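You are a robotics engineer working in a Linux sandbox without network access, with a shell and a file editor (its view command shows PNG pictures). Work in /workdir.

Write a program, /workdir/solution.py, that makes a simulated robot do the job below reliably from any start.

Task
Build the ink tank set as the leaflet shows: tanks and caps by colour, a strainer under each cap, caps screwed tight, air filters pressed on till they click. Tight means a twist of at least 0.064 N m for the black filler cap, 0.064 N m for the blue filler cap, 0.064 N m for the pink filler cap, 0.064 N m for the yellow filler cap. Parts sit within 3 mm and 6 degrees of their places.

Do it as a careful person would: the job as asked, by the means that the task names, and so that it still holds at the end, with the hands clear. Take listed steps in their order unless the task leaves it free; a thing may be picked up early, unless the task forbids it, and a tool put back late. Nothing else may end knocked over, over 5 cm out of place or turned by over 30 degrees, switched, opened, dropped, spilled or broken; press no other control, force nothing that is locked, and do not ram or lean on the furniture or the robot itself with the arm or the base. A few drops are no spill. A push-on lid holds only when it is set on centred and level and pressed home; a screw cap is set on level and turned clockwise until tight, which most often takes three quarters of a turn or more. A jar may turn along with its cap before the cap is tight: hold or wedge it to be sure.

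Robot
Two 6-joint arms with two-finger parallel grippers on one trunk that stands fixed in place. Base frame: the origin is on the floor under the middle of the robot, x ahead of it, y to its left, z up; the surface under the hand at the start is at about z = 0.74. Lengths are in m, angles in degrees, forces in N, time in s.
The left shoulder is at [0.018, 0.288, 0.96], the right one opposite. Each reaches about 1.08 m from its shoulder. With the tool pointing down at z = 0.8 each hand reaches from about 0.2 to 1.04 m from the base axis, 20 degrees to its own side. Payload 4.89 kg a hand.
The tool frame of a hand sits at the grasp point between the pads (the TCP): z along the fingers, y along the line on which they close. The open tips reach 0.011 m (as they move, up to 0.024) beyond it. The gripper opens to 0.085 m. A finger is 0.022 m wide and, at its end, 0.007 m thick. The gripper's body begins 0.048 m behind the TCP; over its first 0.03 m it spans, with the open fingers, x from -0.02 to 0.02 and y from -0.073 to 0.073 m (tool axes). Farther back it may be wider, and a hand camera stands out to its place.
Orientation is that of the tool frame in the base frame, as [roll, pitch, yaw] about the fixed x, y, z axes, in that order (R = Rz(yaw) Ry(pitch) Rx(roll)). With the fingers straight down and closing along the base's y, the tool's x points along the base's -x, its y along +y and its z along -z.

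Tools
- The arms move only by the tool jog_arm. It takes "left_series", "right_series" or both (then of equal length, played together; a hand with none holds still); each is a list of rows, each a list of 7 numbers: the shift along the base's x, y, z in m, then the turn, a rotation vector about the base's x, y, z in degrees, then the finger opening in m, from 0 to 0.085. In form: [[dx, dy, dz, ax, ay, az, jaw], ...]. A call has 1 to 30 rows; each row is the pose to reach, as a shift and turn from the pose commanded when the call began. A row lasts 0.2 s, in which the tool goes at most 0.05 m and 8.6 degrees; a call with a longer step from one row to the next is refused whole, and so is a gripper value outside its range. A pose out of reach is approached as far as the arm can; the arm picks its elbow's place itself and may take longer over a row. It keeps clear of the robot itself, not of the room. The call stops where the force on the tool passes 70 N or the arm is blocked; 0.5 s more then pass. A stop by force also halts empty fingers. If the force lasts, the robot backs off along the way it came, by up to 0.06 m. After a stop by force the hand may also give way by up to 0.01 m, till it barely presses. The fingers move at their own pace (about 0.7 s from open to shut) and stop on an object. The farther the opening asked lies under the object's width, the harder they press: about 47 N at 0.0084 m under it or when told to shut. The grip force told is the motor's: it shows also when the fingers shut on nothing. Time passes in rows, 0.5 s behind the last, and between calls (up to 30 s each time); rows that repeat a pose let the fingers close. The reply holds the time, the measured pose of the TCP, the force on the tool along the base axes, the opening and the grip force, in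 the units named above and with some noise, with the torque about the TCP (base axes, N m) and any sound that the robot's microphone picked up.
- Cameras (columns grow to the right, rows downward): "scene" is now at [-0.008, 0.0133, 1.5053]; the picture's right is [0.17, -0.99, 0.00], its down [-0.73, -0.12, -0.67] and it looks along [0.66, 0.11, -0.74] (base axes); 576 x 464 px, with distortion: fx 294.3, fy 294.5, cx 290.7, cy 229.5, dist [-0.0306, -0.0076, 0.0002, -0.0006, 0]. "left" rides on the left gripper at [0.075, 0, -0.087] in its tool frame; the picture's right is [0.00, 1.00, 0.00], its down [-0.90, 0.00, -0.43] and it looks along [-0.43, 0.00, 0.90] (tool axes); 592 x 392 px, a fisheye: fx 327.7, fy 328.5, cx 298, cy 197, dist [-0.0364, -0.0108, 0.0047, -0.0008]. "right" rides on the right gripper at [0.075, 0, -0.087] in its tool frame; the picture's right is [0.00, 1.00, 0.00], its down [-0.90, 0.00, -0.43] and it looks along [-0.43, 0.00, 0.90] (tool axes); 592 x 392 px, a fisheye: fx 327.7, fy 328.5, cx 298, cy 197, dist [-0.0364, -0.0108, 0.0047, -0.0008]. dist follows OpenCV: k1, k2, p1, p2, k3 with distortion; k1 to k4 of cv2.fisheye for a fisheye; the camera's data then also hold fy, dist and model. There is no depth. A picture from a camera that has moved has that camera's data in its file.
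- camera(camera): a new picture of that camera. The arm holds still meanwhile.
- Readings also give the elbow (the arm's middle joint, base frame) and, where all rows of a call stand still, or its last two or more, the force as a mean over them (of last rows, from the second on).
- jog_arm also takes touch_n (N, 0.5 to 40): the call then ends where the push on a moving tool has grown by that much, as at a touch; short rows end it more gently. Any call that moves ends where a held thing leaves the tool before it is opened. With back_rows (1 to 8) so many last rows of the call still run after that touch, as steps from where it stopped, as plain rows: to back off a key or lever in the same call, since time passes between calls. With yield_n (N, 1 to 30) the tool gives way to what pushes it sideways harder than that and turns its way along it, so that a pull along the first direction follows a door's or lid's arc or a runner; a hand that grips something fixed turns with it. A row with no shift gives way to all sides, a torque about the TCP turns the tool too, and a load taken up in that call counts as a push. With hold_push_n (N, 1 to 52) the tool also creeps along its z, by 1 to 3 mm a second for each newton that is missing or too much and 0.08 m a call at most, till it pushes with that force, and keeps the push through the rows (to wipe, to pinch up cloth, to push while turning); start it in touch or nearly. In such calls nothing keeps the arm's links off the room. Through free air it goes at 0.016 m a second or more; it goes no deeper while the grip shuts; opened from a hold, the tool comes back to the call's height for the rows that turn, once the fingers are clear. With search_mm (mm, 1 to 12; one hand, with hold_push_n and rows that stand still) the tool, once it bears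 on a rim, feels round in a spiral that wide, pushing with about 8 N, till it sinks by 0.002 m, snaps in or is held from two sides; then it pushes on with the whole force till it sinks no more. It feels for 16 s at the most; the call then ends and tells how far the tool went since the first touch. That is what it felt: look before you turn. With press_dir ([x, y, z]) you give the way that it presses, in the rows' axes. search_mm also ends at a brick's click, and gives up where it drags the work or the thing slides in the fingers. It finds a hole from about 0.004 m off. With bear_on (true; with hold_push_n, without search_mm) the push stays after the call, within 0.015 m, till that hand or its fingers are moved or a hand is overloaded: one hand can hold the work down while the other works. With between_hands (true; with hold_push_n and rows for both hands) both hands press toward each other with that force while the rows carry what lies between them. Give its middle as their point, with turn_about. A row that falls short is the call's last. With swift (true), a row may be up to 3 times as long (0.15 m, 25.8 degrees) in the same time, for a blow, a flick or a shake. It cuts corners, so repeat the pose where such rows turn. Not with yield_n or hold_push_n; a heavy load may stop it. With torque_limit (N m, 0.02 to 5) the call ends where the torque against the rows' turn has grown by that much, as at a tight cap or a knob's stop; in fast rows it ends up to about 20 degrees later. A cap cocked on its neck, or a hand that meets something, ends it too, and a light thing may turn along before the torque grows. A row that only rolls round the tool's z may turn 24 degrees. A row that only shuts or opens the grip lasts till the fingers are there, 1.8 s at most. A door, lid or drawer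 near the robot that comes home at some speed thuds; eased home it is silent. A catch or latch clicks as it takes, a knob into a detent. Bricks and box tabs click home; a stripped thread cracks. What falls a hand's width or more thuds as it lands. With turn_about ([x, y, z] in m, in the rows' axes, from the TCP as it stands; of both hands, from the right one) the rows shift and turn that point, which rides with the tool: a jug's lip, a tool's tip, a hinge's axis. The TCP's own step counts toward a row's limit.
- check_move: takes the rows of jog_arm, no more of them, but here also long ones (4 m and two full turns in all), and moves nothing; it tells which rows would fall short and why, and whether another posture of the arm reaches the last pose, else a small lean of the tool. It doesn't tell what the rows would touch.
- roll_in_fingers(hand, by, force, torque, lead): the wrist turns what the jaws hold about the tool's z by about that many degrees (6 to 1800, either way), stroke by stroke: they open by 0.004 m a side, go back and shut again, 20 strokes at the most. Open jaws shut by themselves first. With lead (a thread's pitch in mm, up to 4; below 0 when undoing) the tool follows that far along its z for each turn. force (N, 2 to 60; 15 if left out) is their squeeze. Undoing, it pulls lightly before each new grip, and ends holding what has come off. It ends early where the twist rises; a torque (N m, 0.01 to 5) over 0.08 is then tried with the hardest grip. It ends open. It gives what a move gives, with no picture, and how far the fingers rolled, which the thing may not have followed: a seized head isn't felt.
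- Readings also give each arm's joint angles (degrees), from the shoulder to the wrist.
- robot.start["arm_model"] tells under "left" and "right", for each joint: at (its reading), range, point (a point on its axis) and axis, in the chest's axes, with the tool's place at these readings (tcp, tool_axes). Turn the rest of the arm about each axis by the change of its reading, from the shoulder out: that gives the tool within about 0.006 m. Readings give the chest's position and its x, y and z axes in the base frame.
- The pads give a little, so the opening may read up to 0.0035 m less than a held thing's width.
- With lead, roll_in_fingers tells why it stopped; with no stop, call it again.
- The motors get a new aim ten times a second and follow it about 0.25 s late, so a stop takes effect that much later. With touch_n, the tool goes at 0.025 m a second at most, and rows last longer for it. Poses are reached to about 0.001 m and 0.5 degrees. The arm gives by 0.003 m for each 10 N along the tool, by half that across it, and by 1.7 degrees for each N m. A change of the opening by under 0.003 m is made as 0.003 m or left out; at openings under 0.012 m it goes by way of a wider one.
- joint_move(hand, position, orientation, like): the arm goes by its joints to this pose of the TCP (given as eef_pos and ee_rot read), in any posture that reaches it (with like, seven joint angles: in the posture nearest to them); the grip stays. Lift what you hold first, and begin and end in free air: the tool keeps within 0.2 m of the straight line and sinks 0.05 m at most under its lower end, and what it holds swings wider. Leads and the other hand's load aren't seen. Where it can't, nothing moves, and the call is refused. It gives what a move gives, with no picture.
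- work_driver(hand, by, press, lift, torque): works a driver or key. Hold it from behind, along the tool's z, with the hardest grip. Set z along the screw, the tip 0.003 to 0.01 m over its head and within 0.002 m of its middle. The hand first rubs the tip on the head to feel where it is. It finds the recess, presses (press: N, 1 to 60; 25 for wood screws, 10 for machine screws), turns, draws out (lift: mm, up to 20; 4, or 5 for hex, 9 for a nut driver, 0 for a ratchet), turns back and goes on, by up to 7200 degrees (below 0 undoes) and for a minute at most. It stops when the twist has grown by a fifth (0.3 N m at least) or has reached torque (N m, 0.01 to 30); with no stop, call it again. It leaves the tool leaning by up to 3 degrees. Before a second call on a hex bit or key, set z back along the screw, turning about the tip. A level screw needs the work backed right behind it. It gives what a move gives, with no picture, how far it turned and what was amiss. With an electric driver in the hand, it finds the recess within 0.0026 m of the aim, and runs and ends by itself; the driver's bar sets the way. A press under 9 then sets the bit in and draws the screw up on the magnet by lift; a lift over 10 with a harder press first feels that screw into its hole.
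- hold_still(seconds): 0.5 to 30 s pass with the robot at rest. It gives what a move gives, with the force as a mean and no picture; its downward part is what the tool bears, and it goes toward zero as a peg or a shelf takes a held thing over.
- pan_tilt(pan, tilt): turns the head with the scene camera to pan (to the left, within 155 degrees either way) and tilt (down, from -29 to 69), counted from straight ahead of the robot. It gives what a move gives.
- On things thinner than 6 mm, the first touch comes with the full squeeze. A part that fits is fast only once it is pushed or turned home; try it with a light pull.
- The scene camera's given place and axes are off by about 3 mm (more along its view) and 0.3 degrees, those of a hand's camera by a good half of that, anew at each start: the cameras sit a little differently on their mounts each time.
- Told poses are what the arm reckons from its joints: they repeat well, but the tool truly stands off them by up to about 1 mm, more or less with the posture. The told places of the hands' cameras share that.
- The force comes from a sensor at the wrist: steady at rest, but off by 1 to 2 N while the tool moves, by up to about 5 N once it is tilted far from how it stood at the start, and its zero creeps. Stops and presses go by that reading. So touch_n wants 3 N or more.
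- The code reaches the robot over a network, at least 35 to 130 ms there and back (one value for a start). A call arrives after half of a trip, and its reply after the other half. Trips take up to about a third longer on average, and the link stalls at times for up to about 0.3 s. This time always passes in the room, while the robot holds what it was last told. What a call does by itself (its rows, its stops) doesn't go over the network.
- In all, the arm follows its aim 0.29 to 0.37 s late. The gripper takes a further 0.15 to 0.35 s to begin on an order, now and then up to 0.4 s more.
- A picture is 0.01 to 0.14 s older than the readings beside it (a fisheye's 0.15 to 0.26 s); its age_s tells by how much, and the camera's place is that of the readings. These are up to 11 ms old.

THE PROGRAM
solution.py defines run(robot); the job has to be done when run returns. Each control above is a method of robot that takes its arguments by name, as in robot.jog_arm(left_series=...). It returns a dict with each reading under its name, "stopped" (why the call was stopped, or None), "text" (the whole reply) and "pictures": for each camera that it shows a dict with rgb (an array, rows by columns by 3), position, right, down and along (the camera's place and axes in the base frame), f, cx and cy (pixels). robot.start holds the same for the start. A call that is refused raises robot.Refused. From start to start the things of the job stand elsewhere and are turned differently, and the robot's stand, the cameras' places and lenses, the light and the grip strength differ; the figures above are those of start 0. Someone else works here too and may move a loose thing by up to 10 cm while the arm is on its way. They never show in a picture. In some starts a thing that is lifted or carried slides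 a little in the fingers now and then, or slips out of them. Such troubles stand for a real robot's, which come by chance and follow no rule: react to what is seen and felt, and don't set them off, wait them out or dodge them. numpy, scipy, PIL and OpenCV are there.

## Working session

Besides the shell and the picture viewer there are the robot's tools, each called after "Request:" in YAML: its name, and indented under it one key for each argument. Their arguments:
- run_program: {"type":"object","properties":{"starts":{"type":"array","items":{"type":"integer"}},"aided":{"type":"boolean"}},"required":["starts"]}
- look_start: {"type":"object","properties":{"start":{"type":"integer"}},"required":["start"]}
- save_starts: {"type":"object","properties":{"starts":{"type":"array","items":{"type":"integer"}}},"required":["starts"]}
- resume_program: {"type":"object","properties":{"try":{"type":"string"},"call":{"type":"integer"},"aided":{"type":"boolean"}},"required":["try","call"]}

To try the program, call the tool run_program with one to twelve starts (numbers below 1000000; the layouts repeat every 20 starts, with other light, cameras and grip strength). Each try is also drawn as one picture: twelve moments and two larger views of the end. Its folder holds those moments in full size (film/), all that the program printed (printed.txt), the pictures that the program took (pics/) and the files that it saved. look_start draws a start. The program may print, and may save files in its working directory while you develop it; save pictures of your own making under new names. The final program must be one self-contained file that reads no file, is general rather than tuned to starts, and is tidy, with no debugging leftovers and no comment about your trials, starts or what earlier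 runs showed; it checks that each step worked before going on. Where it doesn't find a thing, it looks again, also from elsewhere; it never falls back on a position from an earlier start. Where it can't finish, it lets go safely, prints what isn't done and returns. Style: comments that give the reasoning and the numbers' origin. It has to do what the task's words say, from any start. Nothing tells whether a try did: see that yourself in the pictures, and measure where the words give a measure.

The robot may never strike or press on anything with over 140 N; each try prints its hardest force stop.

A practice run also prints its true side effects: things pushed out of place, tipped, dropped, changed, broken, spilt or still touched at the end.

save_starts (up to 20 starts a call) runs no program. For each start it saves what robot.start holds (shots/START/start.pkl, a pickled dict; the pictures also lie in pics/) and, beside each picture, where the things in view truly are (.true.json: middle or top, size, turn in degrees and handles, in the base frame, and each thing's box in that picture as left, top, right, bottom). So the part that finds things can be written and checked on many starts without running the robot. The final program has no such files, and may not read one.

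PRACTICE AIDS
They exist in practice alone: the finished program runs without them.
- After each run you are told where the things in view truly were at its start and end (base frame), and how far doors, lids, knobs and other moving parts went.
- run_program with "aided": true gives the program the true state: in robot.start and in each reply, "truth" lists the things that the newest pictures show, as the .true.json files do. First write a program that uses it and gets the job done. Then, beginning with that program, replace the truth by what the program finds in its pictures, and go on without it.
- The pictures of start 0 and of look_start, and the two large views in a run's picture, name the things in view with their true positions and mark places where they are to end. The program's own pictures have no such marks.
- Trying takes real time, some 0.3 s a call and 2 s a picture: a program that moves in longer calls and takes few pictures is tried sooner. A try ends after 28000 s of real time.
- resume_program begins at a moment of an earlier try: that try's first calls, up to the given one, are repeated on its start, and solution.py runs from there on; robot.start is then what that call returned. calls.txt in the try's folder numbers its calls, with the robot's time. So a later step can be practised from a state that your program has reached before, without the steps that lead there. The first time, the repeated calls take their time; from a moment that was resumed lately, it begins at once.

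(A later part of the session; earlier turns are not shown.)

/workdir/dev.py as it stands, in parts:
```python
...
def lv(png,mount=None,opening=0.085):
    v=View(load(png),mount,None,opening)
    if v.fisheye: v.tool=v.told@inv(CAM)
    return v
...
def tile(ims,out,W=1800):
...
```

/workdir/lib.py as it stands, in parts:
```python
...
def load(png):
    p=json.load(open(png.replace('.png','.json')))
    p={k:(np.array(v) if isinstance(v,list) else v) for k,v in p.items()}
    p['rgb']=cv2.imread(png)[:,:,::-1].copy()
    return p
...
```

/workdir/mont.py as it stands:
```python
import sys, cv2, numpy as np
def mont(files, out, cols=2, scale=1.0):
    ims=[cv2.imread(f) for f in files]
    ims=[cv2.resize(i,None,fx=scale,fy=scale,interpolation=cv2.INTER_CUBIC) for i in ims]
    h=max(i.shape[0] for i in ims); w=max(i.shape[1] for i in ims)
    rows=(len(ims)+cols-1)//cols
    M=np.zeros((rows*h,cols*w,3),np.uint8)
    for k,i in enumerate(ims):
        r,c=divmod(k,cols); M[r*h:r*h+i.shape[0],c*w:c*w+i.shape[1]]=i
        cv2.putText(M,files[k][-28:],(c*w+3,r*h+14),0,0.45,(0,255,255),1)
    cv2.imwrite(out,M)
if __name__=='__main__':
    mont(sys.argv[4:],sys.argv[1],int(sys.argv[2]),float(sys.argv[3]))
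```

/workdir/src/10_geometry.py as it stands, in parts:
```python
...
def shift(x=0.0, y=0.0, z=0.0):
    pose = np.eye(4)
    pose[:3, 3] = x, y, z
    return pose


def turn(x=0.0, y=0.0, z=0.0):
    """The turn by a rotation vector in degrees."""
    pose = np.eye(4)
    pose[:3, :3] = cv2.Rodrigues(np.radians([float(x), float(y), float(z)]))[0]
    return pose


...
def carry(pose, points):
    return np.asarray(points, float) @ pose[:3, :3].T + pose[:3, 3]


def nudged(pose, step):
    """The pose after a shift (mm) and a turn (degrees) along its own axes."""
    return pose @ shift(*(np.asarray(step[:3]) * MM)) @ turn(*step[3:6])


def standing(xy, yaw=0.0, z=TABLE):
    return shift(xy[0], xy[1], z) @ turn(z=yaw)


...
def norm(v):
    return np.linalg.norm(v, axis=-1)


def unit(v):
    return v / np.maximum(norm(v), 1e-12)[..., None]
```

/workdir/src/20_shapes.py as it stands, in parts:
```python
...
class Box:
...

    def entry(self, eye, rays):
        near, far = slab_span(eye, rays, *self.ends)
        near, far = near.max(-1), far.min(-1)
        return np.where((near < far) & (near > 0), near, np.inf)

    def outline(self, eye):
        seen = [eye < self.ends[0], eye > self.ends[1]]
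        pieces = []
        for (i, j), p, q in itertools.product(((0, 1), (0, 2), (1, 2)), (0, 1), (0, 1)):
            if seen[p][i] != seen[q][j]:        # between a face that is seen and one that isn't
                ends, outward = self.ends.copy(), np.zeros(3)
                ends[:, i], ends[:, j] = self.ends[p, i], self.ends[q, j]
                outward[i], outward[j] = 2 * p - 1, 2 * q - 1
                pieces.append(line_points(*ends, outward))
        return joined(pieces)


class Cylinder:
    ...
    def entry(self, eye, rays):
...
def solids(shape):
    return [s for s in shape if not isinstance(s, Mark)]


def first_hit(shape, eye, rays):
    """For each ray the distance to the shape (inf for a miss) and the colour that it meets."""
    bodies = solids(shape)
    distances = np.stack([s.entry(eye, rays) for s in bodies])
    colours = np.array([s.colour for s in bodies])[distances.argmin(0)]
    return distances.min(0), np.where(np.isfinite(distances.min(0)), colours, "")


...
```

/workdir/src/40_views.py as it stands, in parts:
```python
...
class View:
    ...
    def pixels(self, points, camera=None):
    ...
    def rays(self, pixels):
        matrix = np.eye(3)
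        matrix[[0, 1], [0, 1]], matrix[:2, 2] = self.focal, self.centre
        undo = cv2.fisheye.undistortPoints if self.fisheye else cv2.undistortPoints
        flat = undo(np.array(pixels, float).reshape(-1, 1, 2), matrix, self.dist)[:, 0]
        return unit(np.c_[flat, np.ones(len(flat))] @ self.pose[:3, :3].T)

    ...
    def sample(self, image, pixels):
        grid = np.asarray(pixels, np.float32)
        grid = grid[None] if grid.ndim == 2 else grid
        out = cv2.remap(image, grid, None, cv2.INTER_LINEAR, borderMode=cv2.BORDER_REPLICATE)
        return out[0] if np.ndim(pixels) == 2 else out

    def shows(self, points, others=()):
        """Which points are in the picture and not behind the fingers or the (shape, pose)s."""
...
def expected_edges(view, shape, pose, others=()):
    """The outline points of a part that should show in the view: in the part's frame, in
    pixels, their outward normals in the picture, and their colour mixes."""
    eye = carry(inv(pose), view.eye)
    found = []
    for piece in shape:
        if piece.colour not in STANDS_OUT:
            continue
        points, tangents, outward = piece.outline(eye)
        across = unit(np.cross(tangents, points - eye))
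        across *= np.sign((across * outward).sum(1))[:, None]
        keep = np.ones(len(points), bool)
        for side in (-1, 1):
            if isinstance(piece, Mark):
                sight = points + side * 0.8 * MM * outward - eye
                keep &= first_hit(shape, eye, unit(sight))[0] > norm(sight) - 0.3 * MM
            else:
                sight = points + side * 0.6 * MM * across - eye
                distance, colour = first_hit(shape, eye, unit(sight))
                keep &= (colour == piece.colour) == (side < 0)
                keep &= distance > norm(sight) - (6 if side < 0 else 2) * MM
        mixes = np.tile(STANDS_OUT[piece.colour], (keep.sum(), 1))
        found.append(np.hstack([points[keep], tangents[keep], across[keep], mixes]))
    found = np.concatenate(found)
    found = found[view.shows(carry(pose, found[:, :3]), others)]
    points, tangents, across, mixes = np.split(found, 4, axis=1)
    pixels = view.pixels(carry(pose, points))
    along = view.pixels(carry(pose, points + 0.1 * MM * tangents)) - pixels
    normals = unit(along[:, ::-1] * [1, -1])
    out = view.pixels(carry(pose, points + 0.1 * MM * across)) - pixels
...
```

View /workdir/v/a.png

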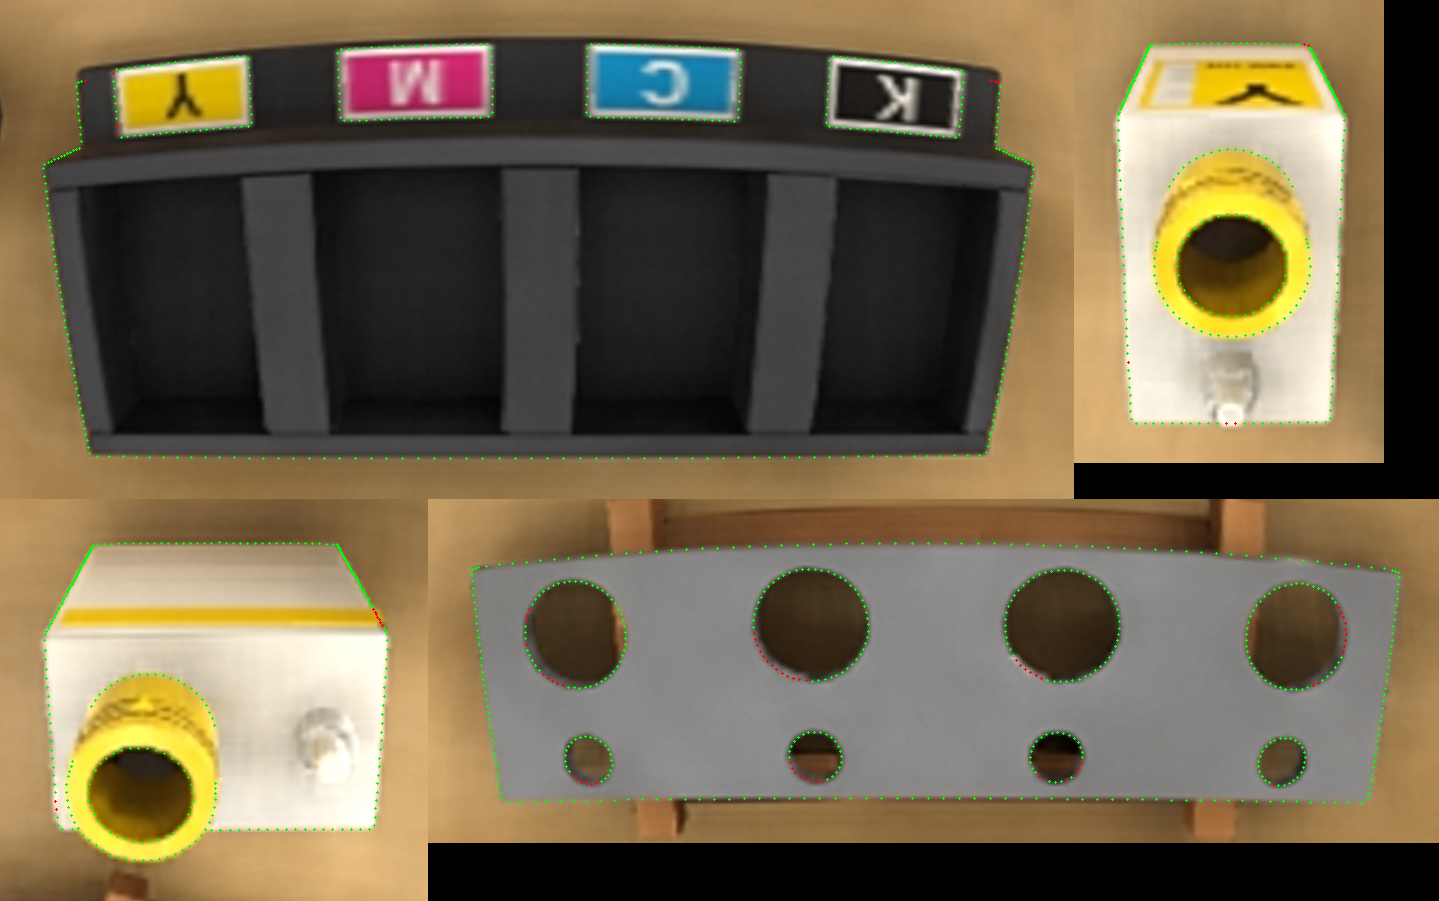

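View /workdir/v/b.png

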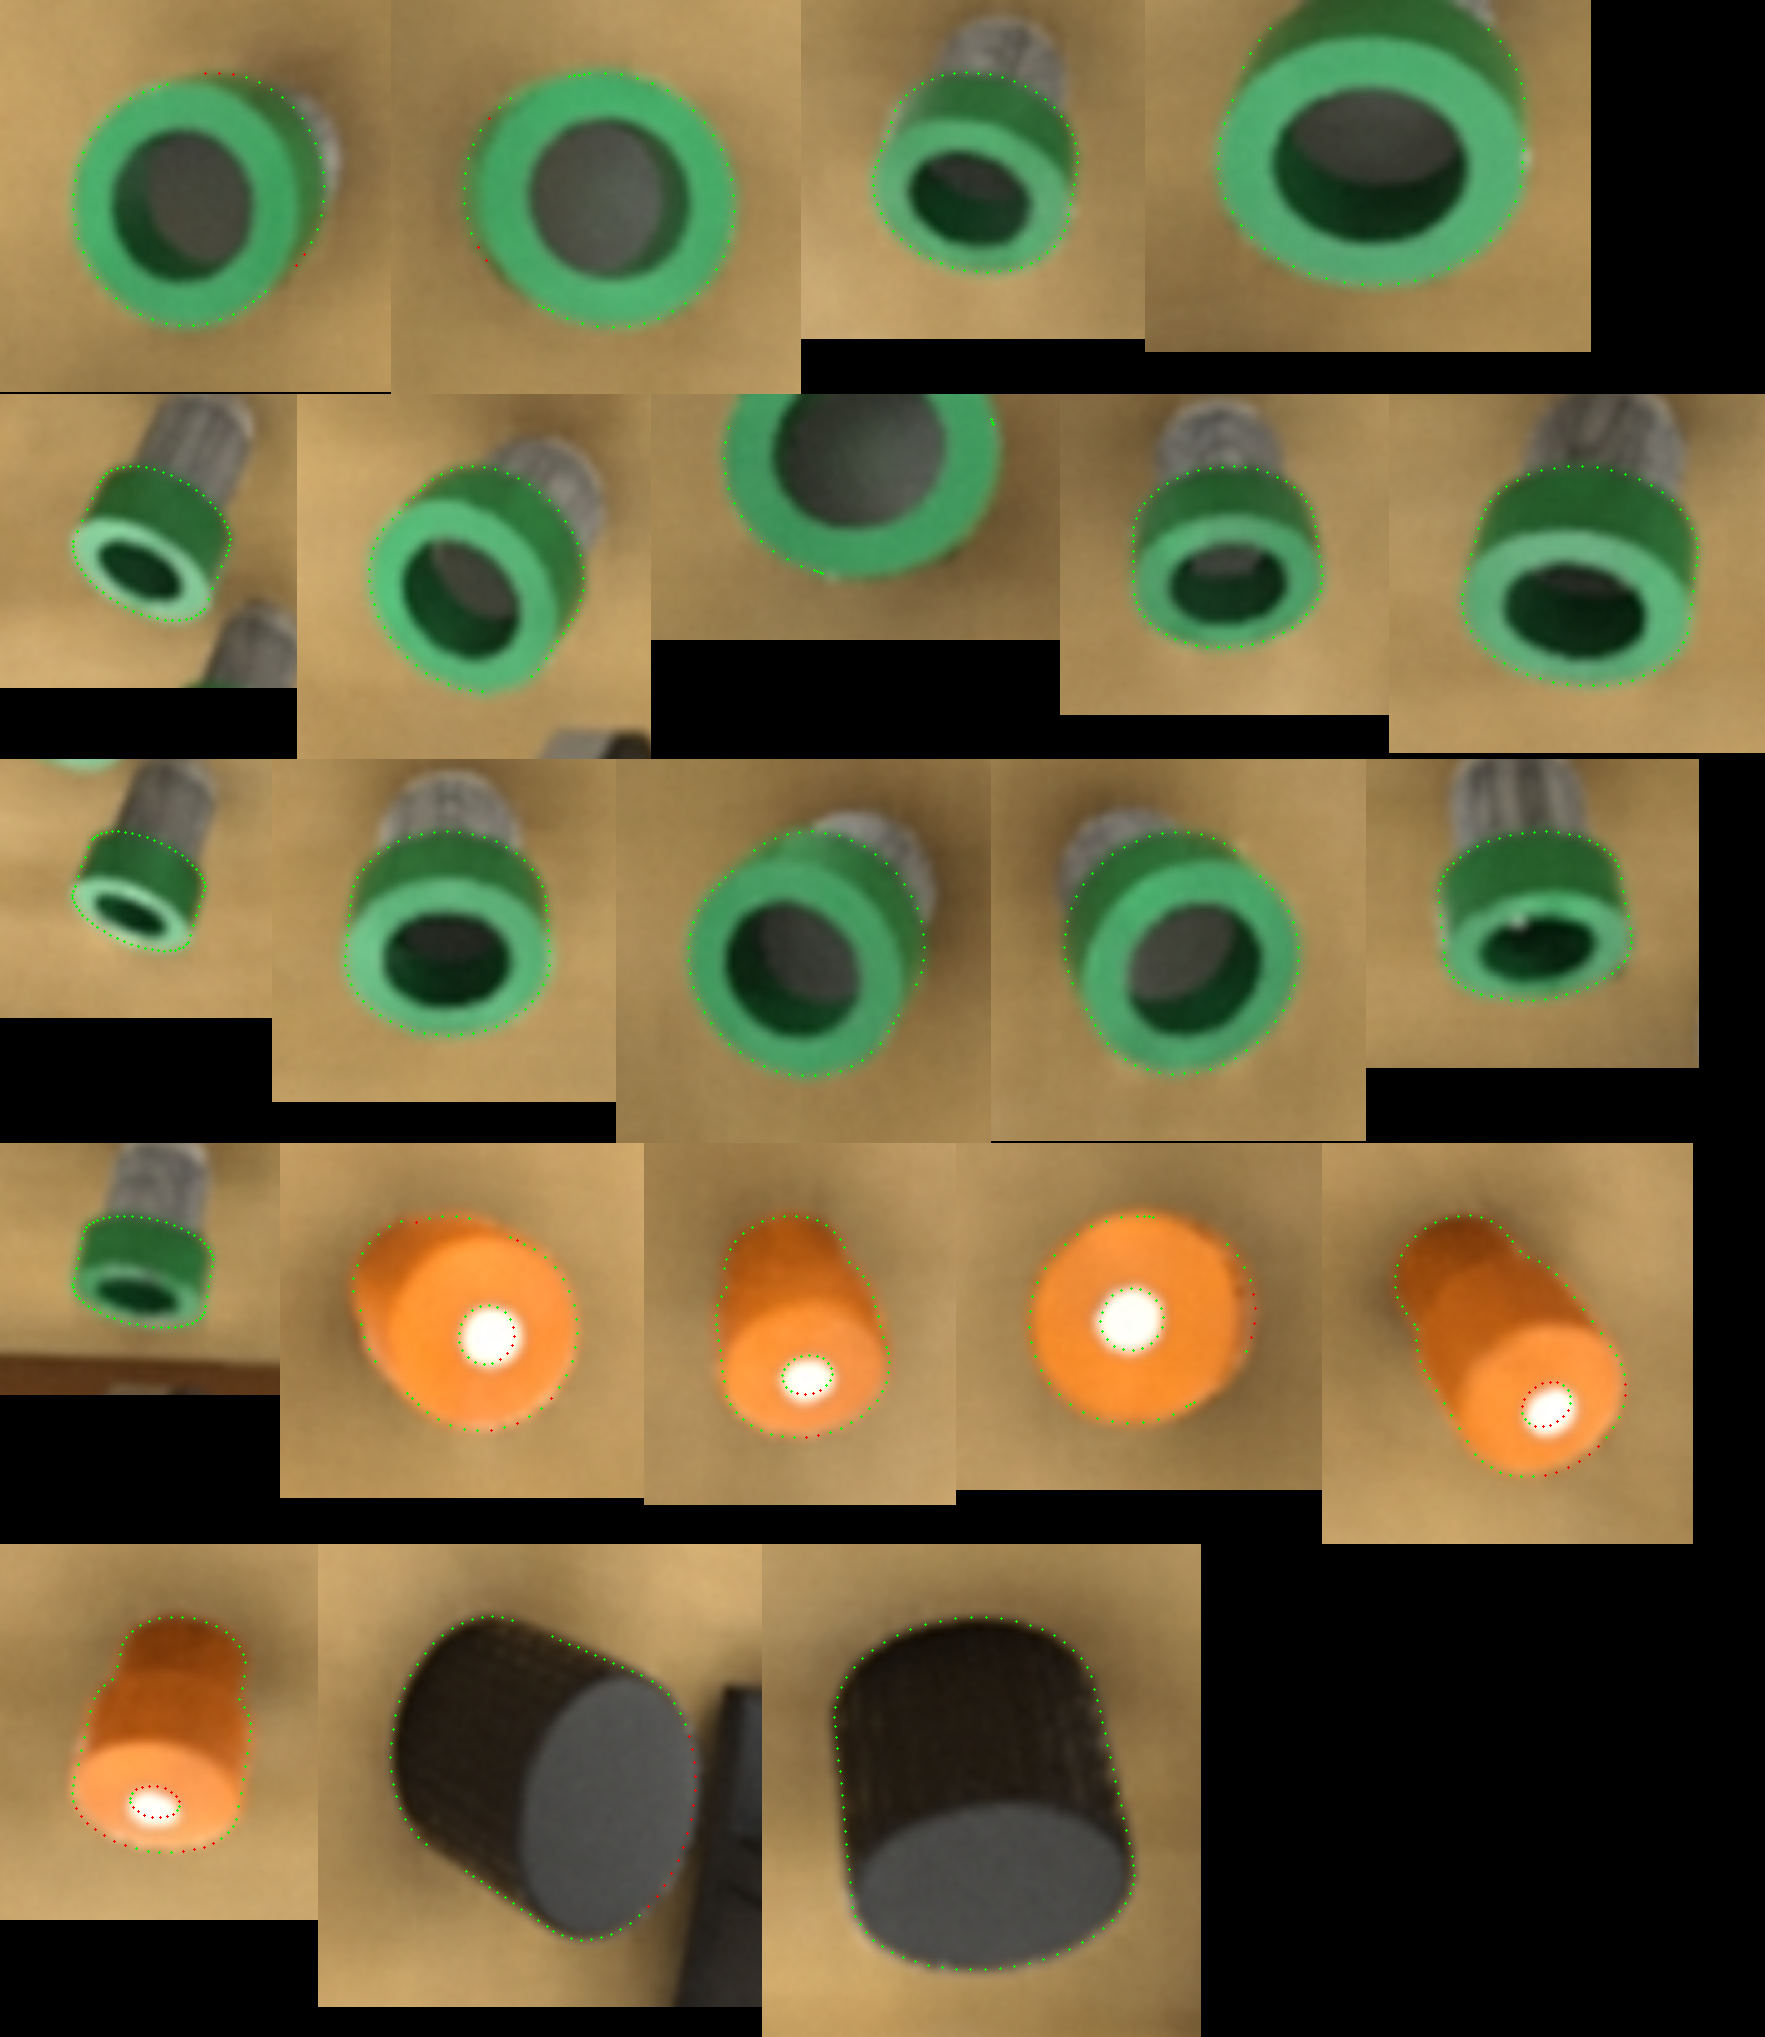

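```bash
cd /workdir; python3 - <<'E'
s=open('src/20_shapes.py').read()
s=s.replace('''    """For each ray the distance to the shape (inf for a miss) and the colour that it meets."""
    bodies = solids(shape)
    distances = np.stack([s.entry(eye, rays) for s in bodies])
    colours = np.array([s.colour for s in bodies])[distances.argmin(0)]
    return distances.min(0), np.where(np.isfinite(distances.min(0)), colours, "")
''','''    """For each ray the distance to the shape (inf for a miss) and which piece it meets (-1)."""
    distances = np.stack([s.entry(eye, rays) for s in shape])
    nearest = distances.min(0)
    return nearest, np.where(np.isfinite(nearest), distances.argmin(0), -1)
''')
s=s.replace('''    def outline(self, eye):
        return self.edge if''','''    def entry(self, eye, rays):
        return np.full(rays.shape[:-1], np.inf)

    def outline(self, eye):
        return self.edge if''')
open('src/20_shapes.py','w').write(s)
s=open('src/40_views.py').read()
s=s.replace('''    found = []
    for piece in shape:
''','''    colours = np.array([piece.colour for piece in shape] + [""])
    found = []
    for index, piece in enumerate(shape):
''')
s=s.replace('''                distance, colour = first_hit(shape, eye, unit(sight))
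                keep &= (colour == piece.colour) == (side < 0)
                keep &= distance > norm(sight) - (6 if side < 0 else 2) * MM
''','''                distance, met = first_hit(shape, eye, unit(sight))
                if side < 0:
                    keep &= met == index
                else:
                    keep &= (colours[met] != piece.colour) & (distance > norm(sight) - 2 * MM)
''')
open('src/40_views.py','w').write(s)
E
cat > colstat.py <<'E'
from dev import *
import collections
S=collections.defaultdict(list)
for s in range(20):
    for cam in('left','right','scene'):
        v=lv(f'shots/{s}/pics/000_{cam}.png')
        T=json.load(open(f'shots/{s}/pics/000_scene.true.json'))['things']
        g=np.stack(np.meshgrid(np.arange(0.55,0.85,0.02),np.arange(-0.35,0.6,0.02),0.74),-1).reshape(-1,3); g=g[v.shows(g)]
        tab=np.median(v.sample(v.rgb,v.pixels(g)),0); S['table '+cam].append(tab)
        if cam=='scene': continue
        gain=np.array([195,155,100])/tab
        for t in T:
            p=standing(t['centre'],t['yaw']); n=t['name']
            pts={'cap':[(0,0,25)],'air':[(5.5,0,19.5)],'strainer':[(8,0,25)],'ink tank':[(9.5,-11,92),(11,10,70)],'plate':[(0,0,17)],'holder':[(0,9,28),(26,9,5)]}
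            for k in pts:
                if k in n:
                    for i,q in enumerate(pts[k]):
                        P=carry(p,np.array([q])*MM)
                        if v.shows(P)[0] and norm(P[0]-v.eye)<0.5: S[n+str(i)].append(v.sample(v.rgb,v.pixels(P))[0]*gain)
for k,a in sorted(S.items()):
    a=np.array(a); print(k,len(a),np.percentile(a,5,0).round(),np.median(a,0).round(),np.percentile(a,95,0).round())
E
python3 colstat.py; python3 mont.py v/a.png 3 1 shots/{1,3,5,6,8,9,10,12,14,16,17,18}/pics/000_right.png
```

```text
air filter0 83 [206. 130.  56.] [258. 158.  82.] [295. 229. 178.]
black filler cap0 26 [48. 46. 46.] [68. 65. 66.] [98. 92. 87.]
black ink tank0 12 [19. 17. 16.] [136. 111.  87.] [234. 227. 218.]
black ink tank1 13 [182. 175. 162.] [257. 250. 238.] [301. 290. 270.]
blue filler cap0 20 [ 44. 175. 233.] [ 54. 186. 247.] [ 80. 205. 275.]
blue ink tank0 17 [ 4. 39. 66.] [ 66. 147. 185.] [181. 213. 234.]
blue ink tank1 17 [182. 193. 190.] [245. 239. 224.] [273. 266. 249.]
ink strainer0 64 [42. 91. 47.] [ 87. 145.  90.] [167. 175. 116.]
pink filler cap0 29 [247.  58. 143.] [273.  77. 160.] [294. 106. 177.]
pink ink tank0 8 [176.  61.  94.] [245. 142. 142.] [302. 245. 241.]
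pink ink tank1 9 [165.  97. 112.] [260. 250. 231.] [298. 280. 268.]
table left 20 [131. 105.  69.] [157. 125.  80.] [192. 156. 101.]
table right 20 [143. 107.  66.] [155. 125.  82.] [185. 150.  94.]
table scene 20 [122.  93.  60.] [145. 114.  72.] [164. 135.  97.]
tank cover plate0 9 [107. 106. 102.] [147. 146. 147.] [149. 150. 150.]
tank holder0 18 [60. 59. 61.] [72. 71. 73.] [87. 85. 86.]
tank holder1 18 [33. 31. 31.] [39. 39. 38.] [52. 51. 50.]
yellow ink tank0 15 [142. 117.   9.] [212. 180.  71.] [289. 250. 124.]
yellow ink tank1 17 [212. 195.  51.] [248. 240. 215.] [294. 274. 243.]
```

View /workdir/v/a.png

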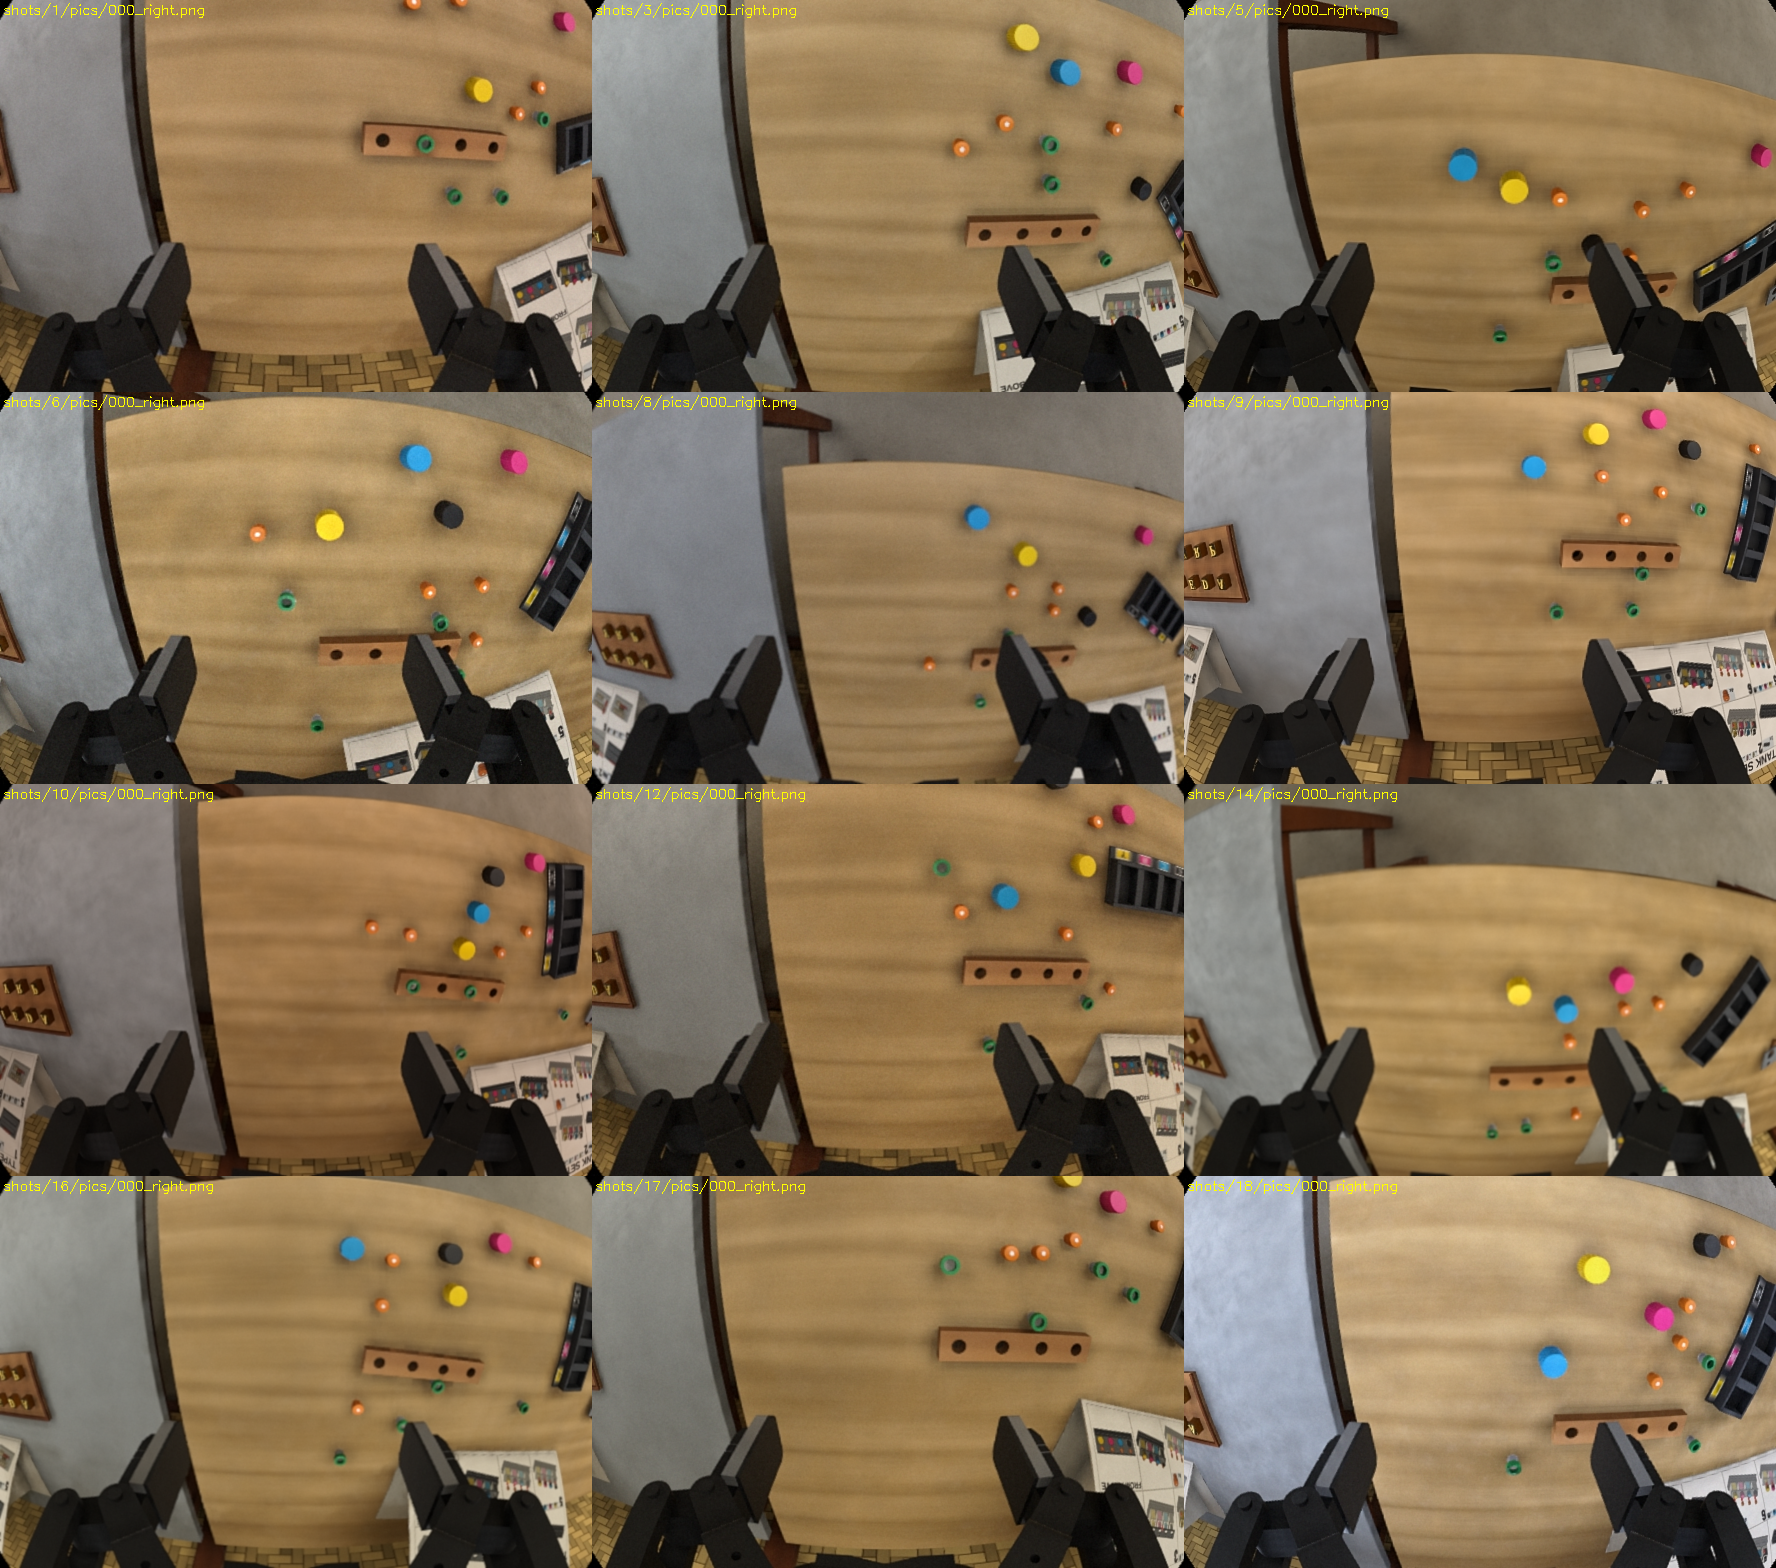

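```bash
cd /workdir; cat >> dev.py <<'E'
def plane(v,pose,w,h,res=0.2,st=10):
    """picture of the plane z=0 of pose, x in w, y in h (mm)"""
    xs=np.arange(w[0],w[1],res); ys=np.arange(h[1],h[0],-res)
    P=carry(pose,np.stack(np.broadcast_arrays(xs[None,:],ys[:,None],0.0),-1)*MM)
    im=cv2.remap(v.rgb,v.pixels(P).astype(np.float32),None,cv2.INTER_CUBIC).clip(0,255).astype(np.uint8)[:,:,::-1].copy()
    for x in np.arange(np.ceil(w[0]/st)*st,w[1],st):
        for y in np.arange(np.ceil(h[0]/st)*st,h[1],st):
            cv2.circle(im,(int((x-w[0])/res),int((h[1]-y)/res)),1,(0,0,255) if x and y else(0,255,0),-1)
    return im
E
python3 - <<'E'
from dev import *
d='runs/003_start0/pics/'
mL=nudged(np.eye(4),[-1.6,-0.35,2.3,-0.23,0.32,-0.05]); mR=nudged(np.eye(4),[1.34,1.37,-1.61,-0.27,-0.12,0.07])
t=standing([.6942,.3783],11.16)
ims=[plane(lv(d+'005_left.png',mL),t@shift(0,-.028)@turn(x=90),(-25,25),(-5,95)),
 plane(lv(d+'027_left.png',mL),t@turn(z=90)@shift(0,-.018)@turn(x=90),(-35,35),(-5,95)),
 plane(lv(d+'032_left.png',mL),t@turn(z=90)@shift(0,-.018)@turn(x=90),(-35,35),(-5,95)),
 plane(lv(d+'032_left.png',mL),t@turn(z=90)@turn(x=90),(-35,35),(-5,95)),
 plane(lv(d+'027_left.png',mL),t@turn(z=180)@shift(0,-.028)@turn(x=90),(-25,25),(-5,95)),
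 plane(lv(d+'043_right.png',mR),standing([.84,-.145],-90,0.757),(-120,120),(-40,40),0.3),
 plane(lv(d+'046_right.png',mR),standing([.84,-.145],-90,0.757),(-120,120),(-40,40),0.3),
 plane(lv(d+'029_left.png',mL),standing([.814,.4295],-97.1,0.752),(-120,120),(-50,50),0.3),
 plane(lv(d+'027_left.png',mL),standing([.814,.4295],-97.1,0.746),(-120,120),(-50,50),0.3),
]
tile(ims,'v/a.png')
# leaflet corners by triangulation
d='runs/002_start0/pics/'
def tri(obs):
    A=np.zeros((3,3));b=np.zeros(3)
    for f,uv in obs:
        v=lv(d+f,mL); r=v.rays([uv])[0]; M=np.eye(3)-np.outer(r,r);A+=M;b+=M@v.eye
    return np.linalg.solve(A,b)
C=[tri([('004_left.png',(412,77)),('009_left.png',(525,95)),('016_left.png',(473,121))]),
 tri([('009_left.png',(97,81)),('014_left.png',(206,64)),('016_left.png',(173,110))]),
 tri([('002_left.png',(390,302)),('007_left.png',(497,289)),('011_left.png',(557,276))]),
 tri([('007_left.png',(114,290)),('011_left.png',(210,301)),('016_left.png',(181,319))])]
print(np.array(C)*1000, norm(C[0]-C[1]),norm(C[0]-C[2]),norm(C[1]-C[3]), np.degrees(np.arccos(unit(C[2]-C[0])[2])))
E
```

```text
[[ 950.44  306.44  748.85]
 [ 876.02 -103.83  748.33]
 [1097.81  279.84 1006.02]
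 [1027.74 -134.21 1004.15]] 0.41696892980875916 0.29759684095272204 0.2989747090338813 30.213312107053504
```

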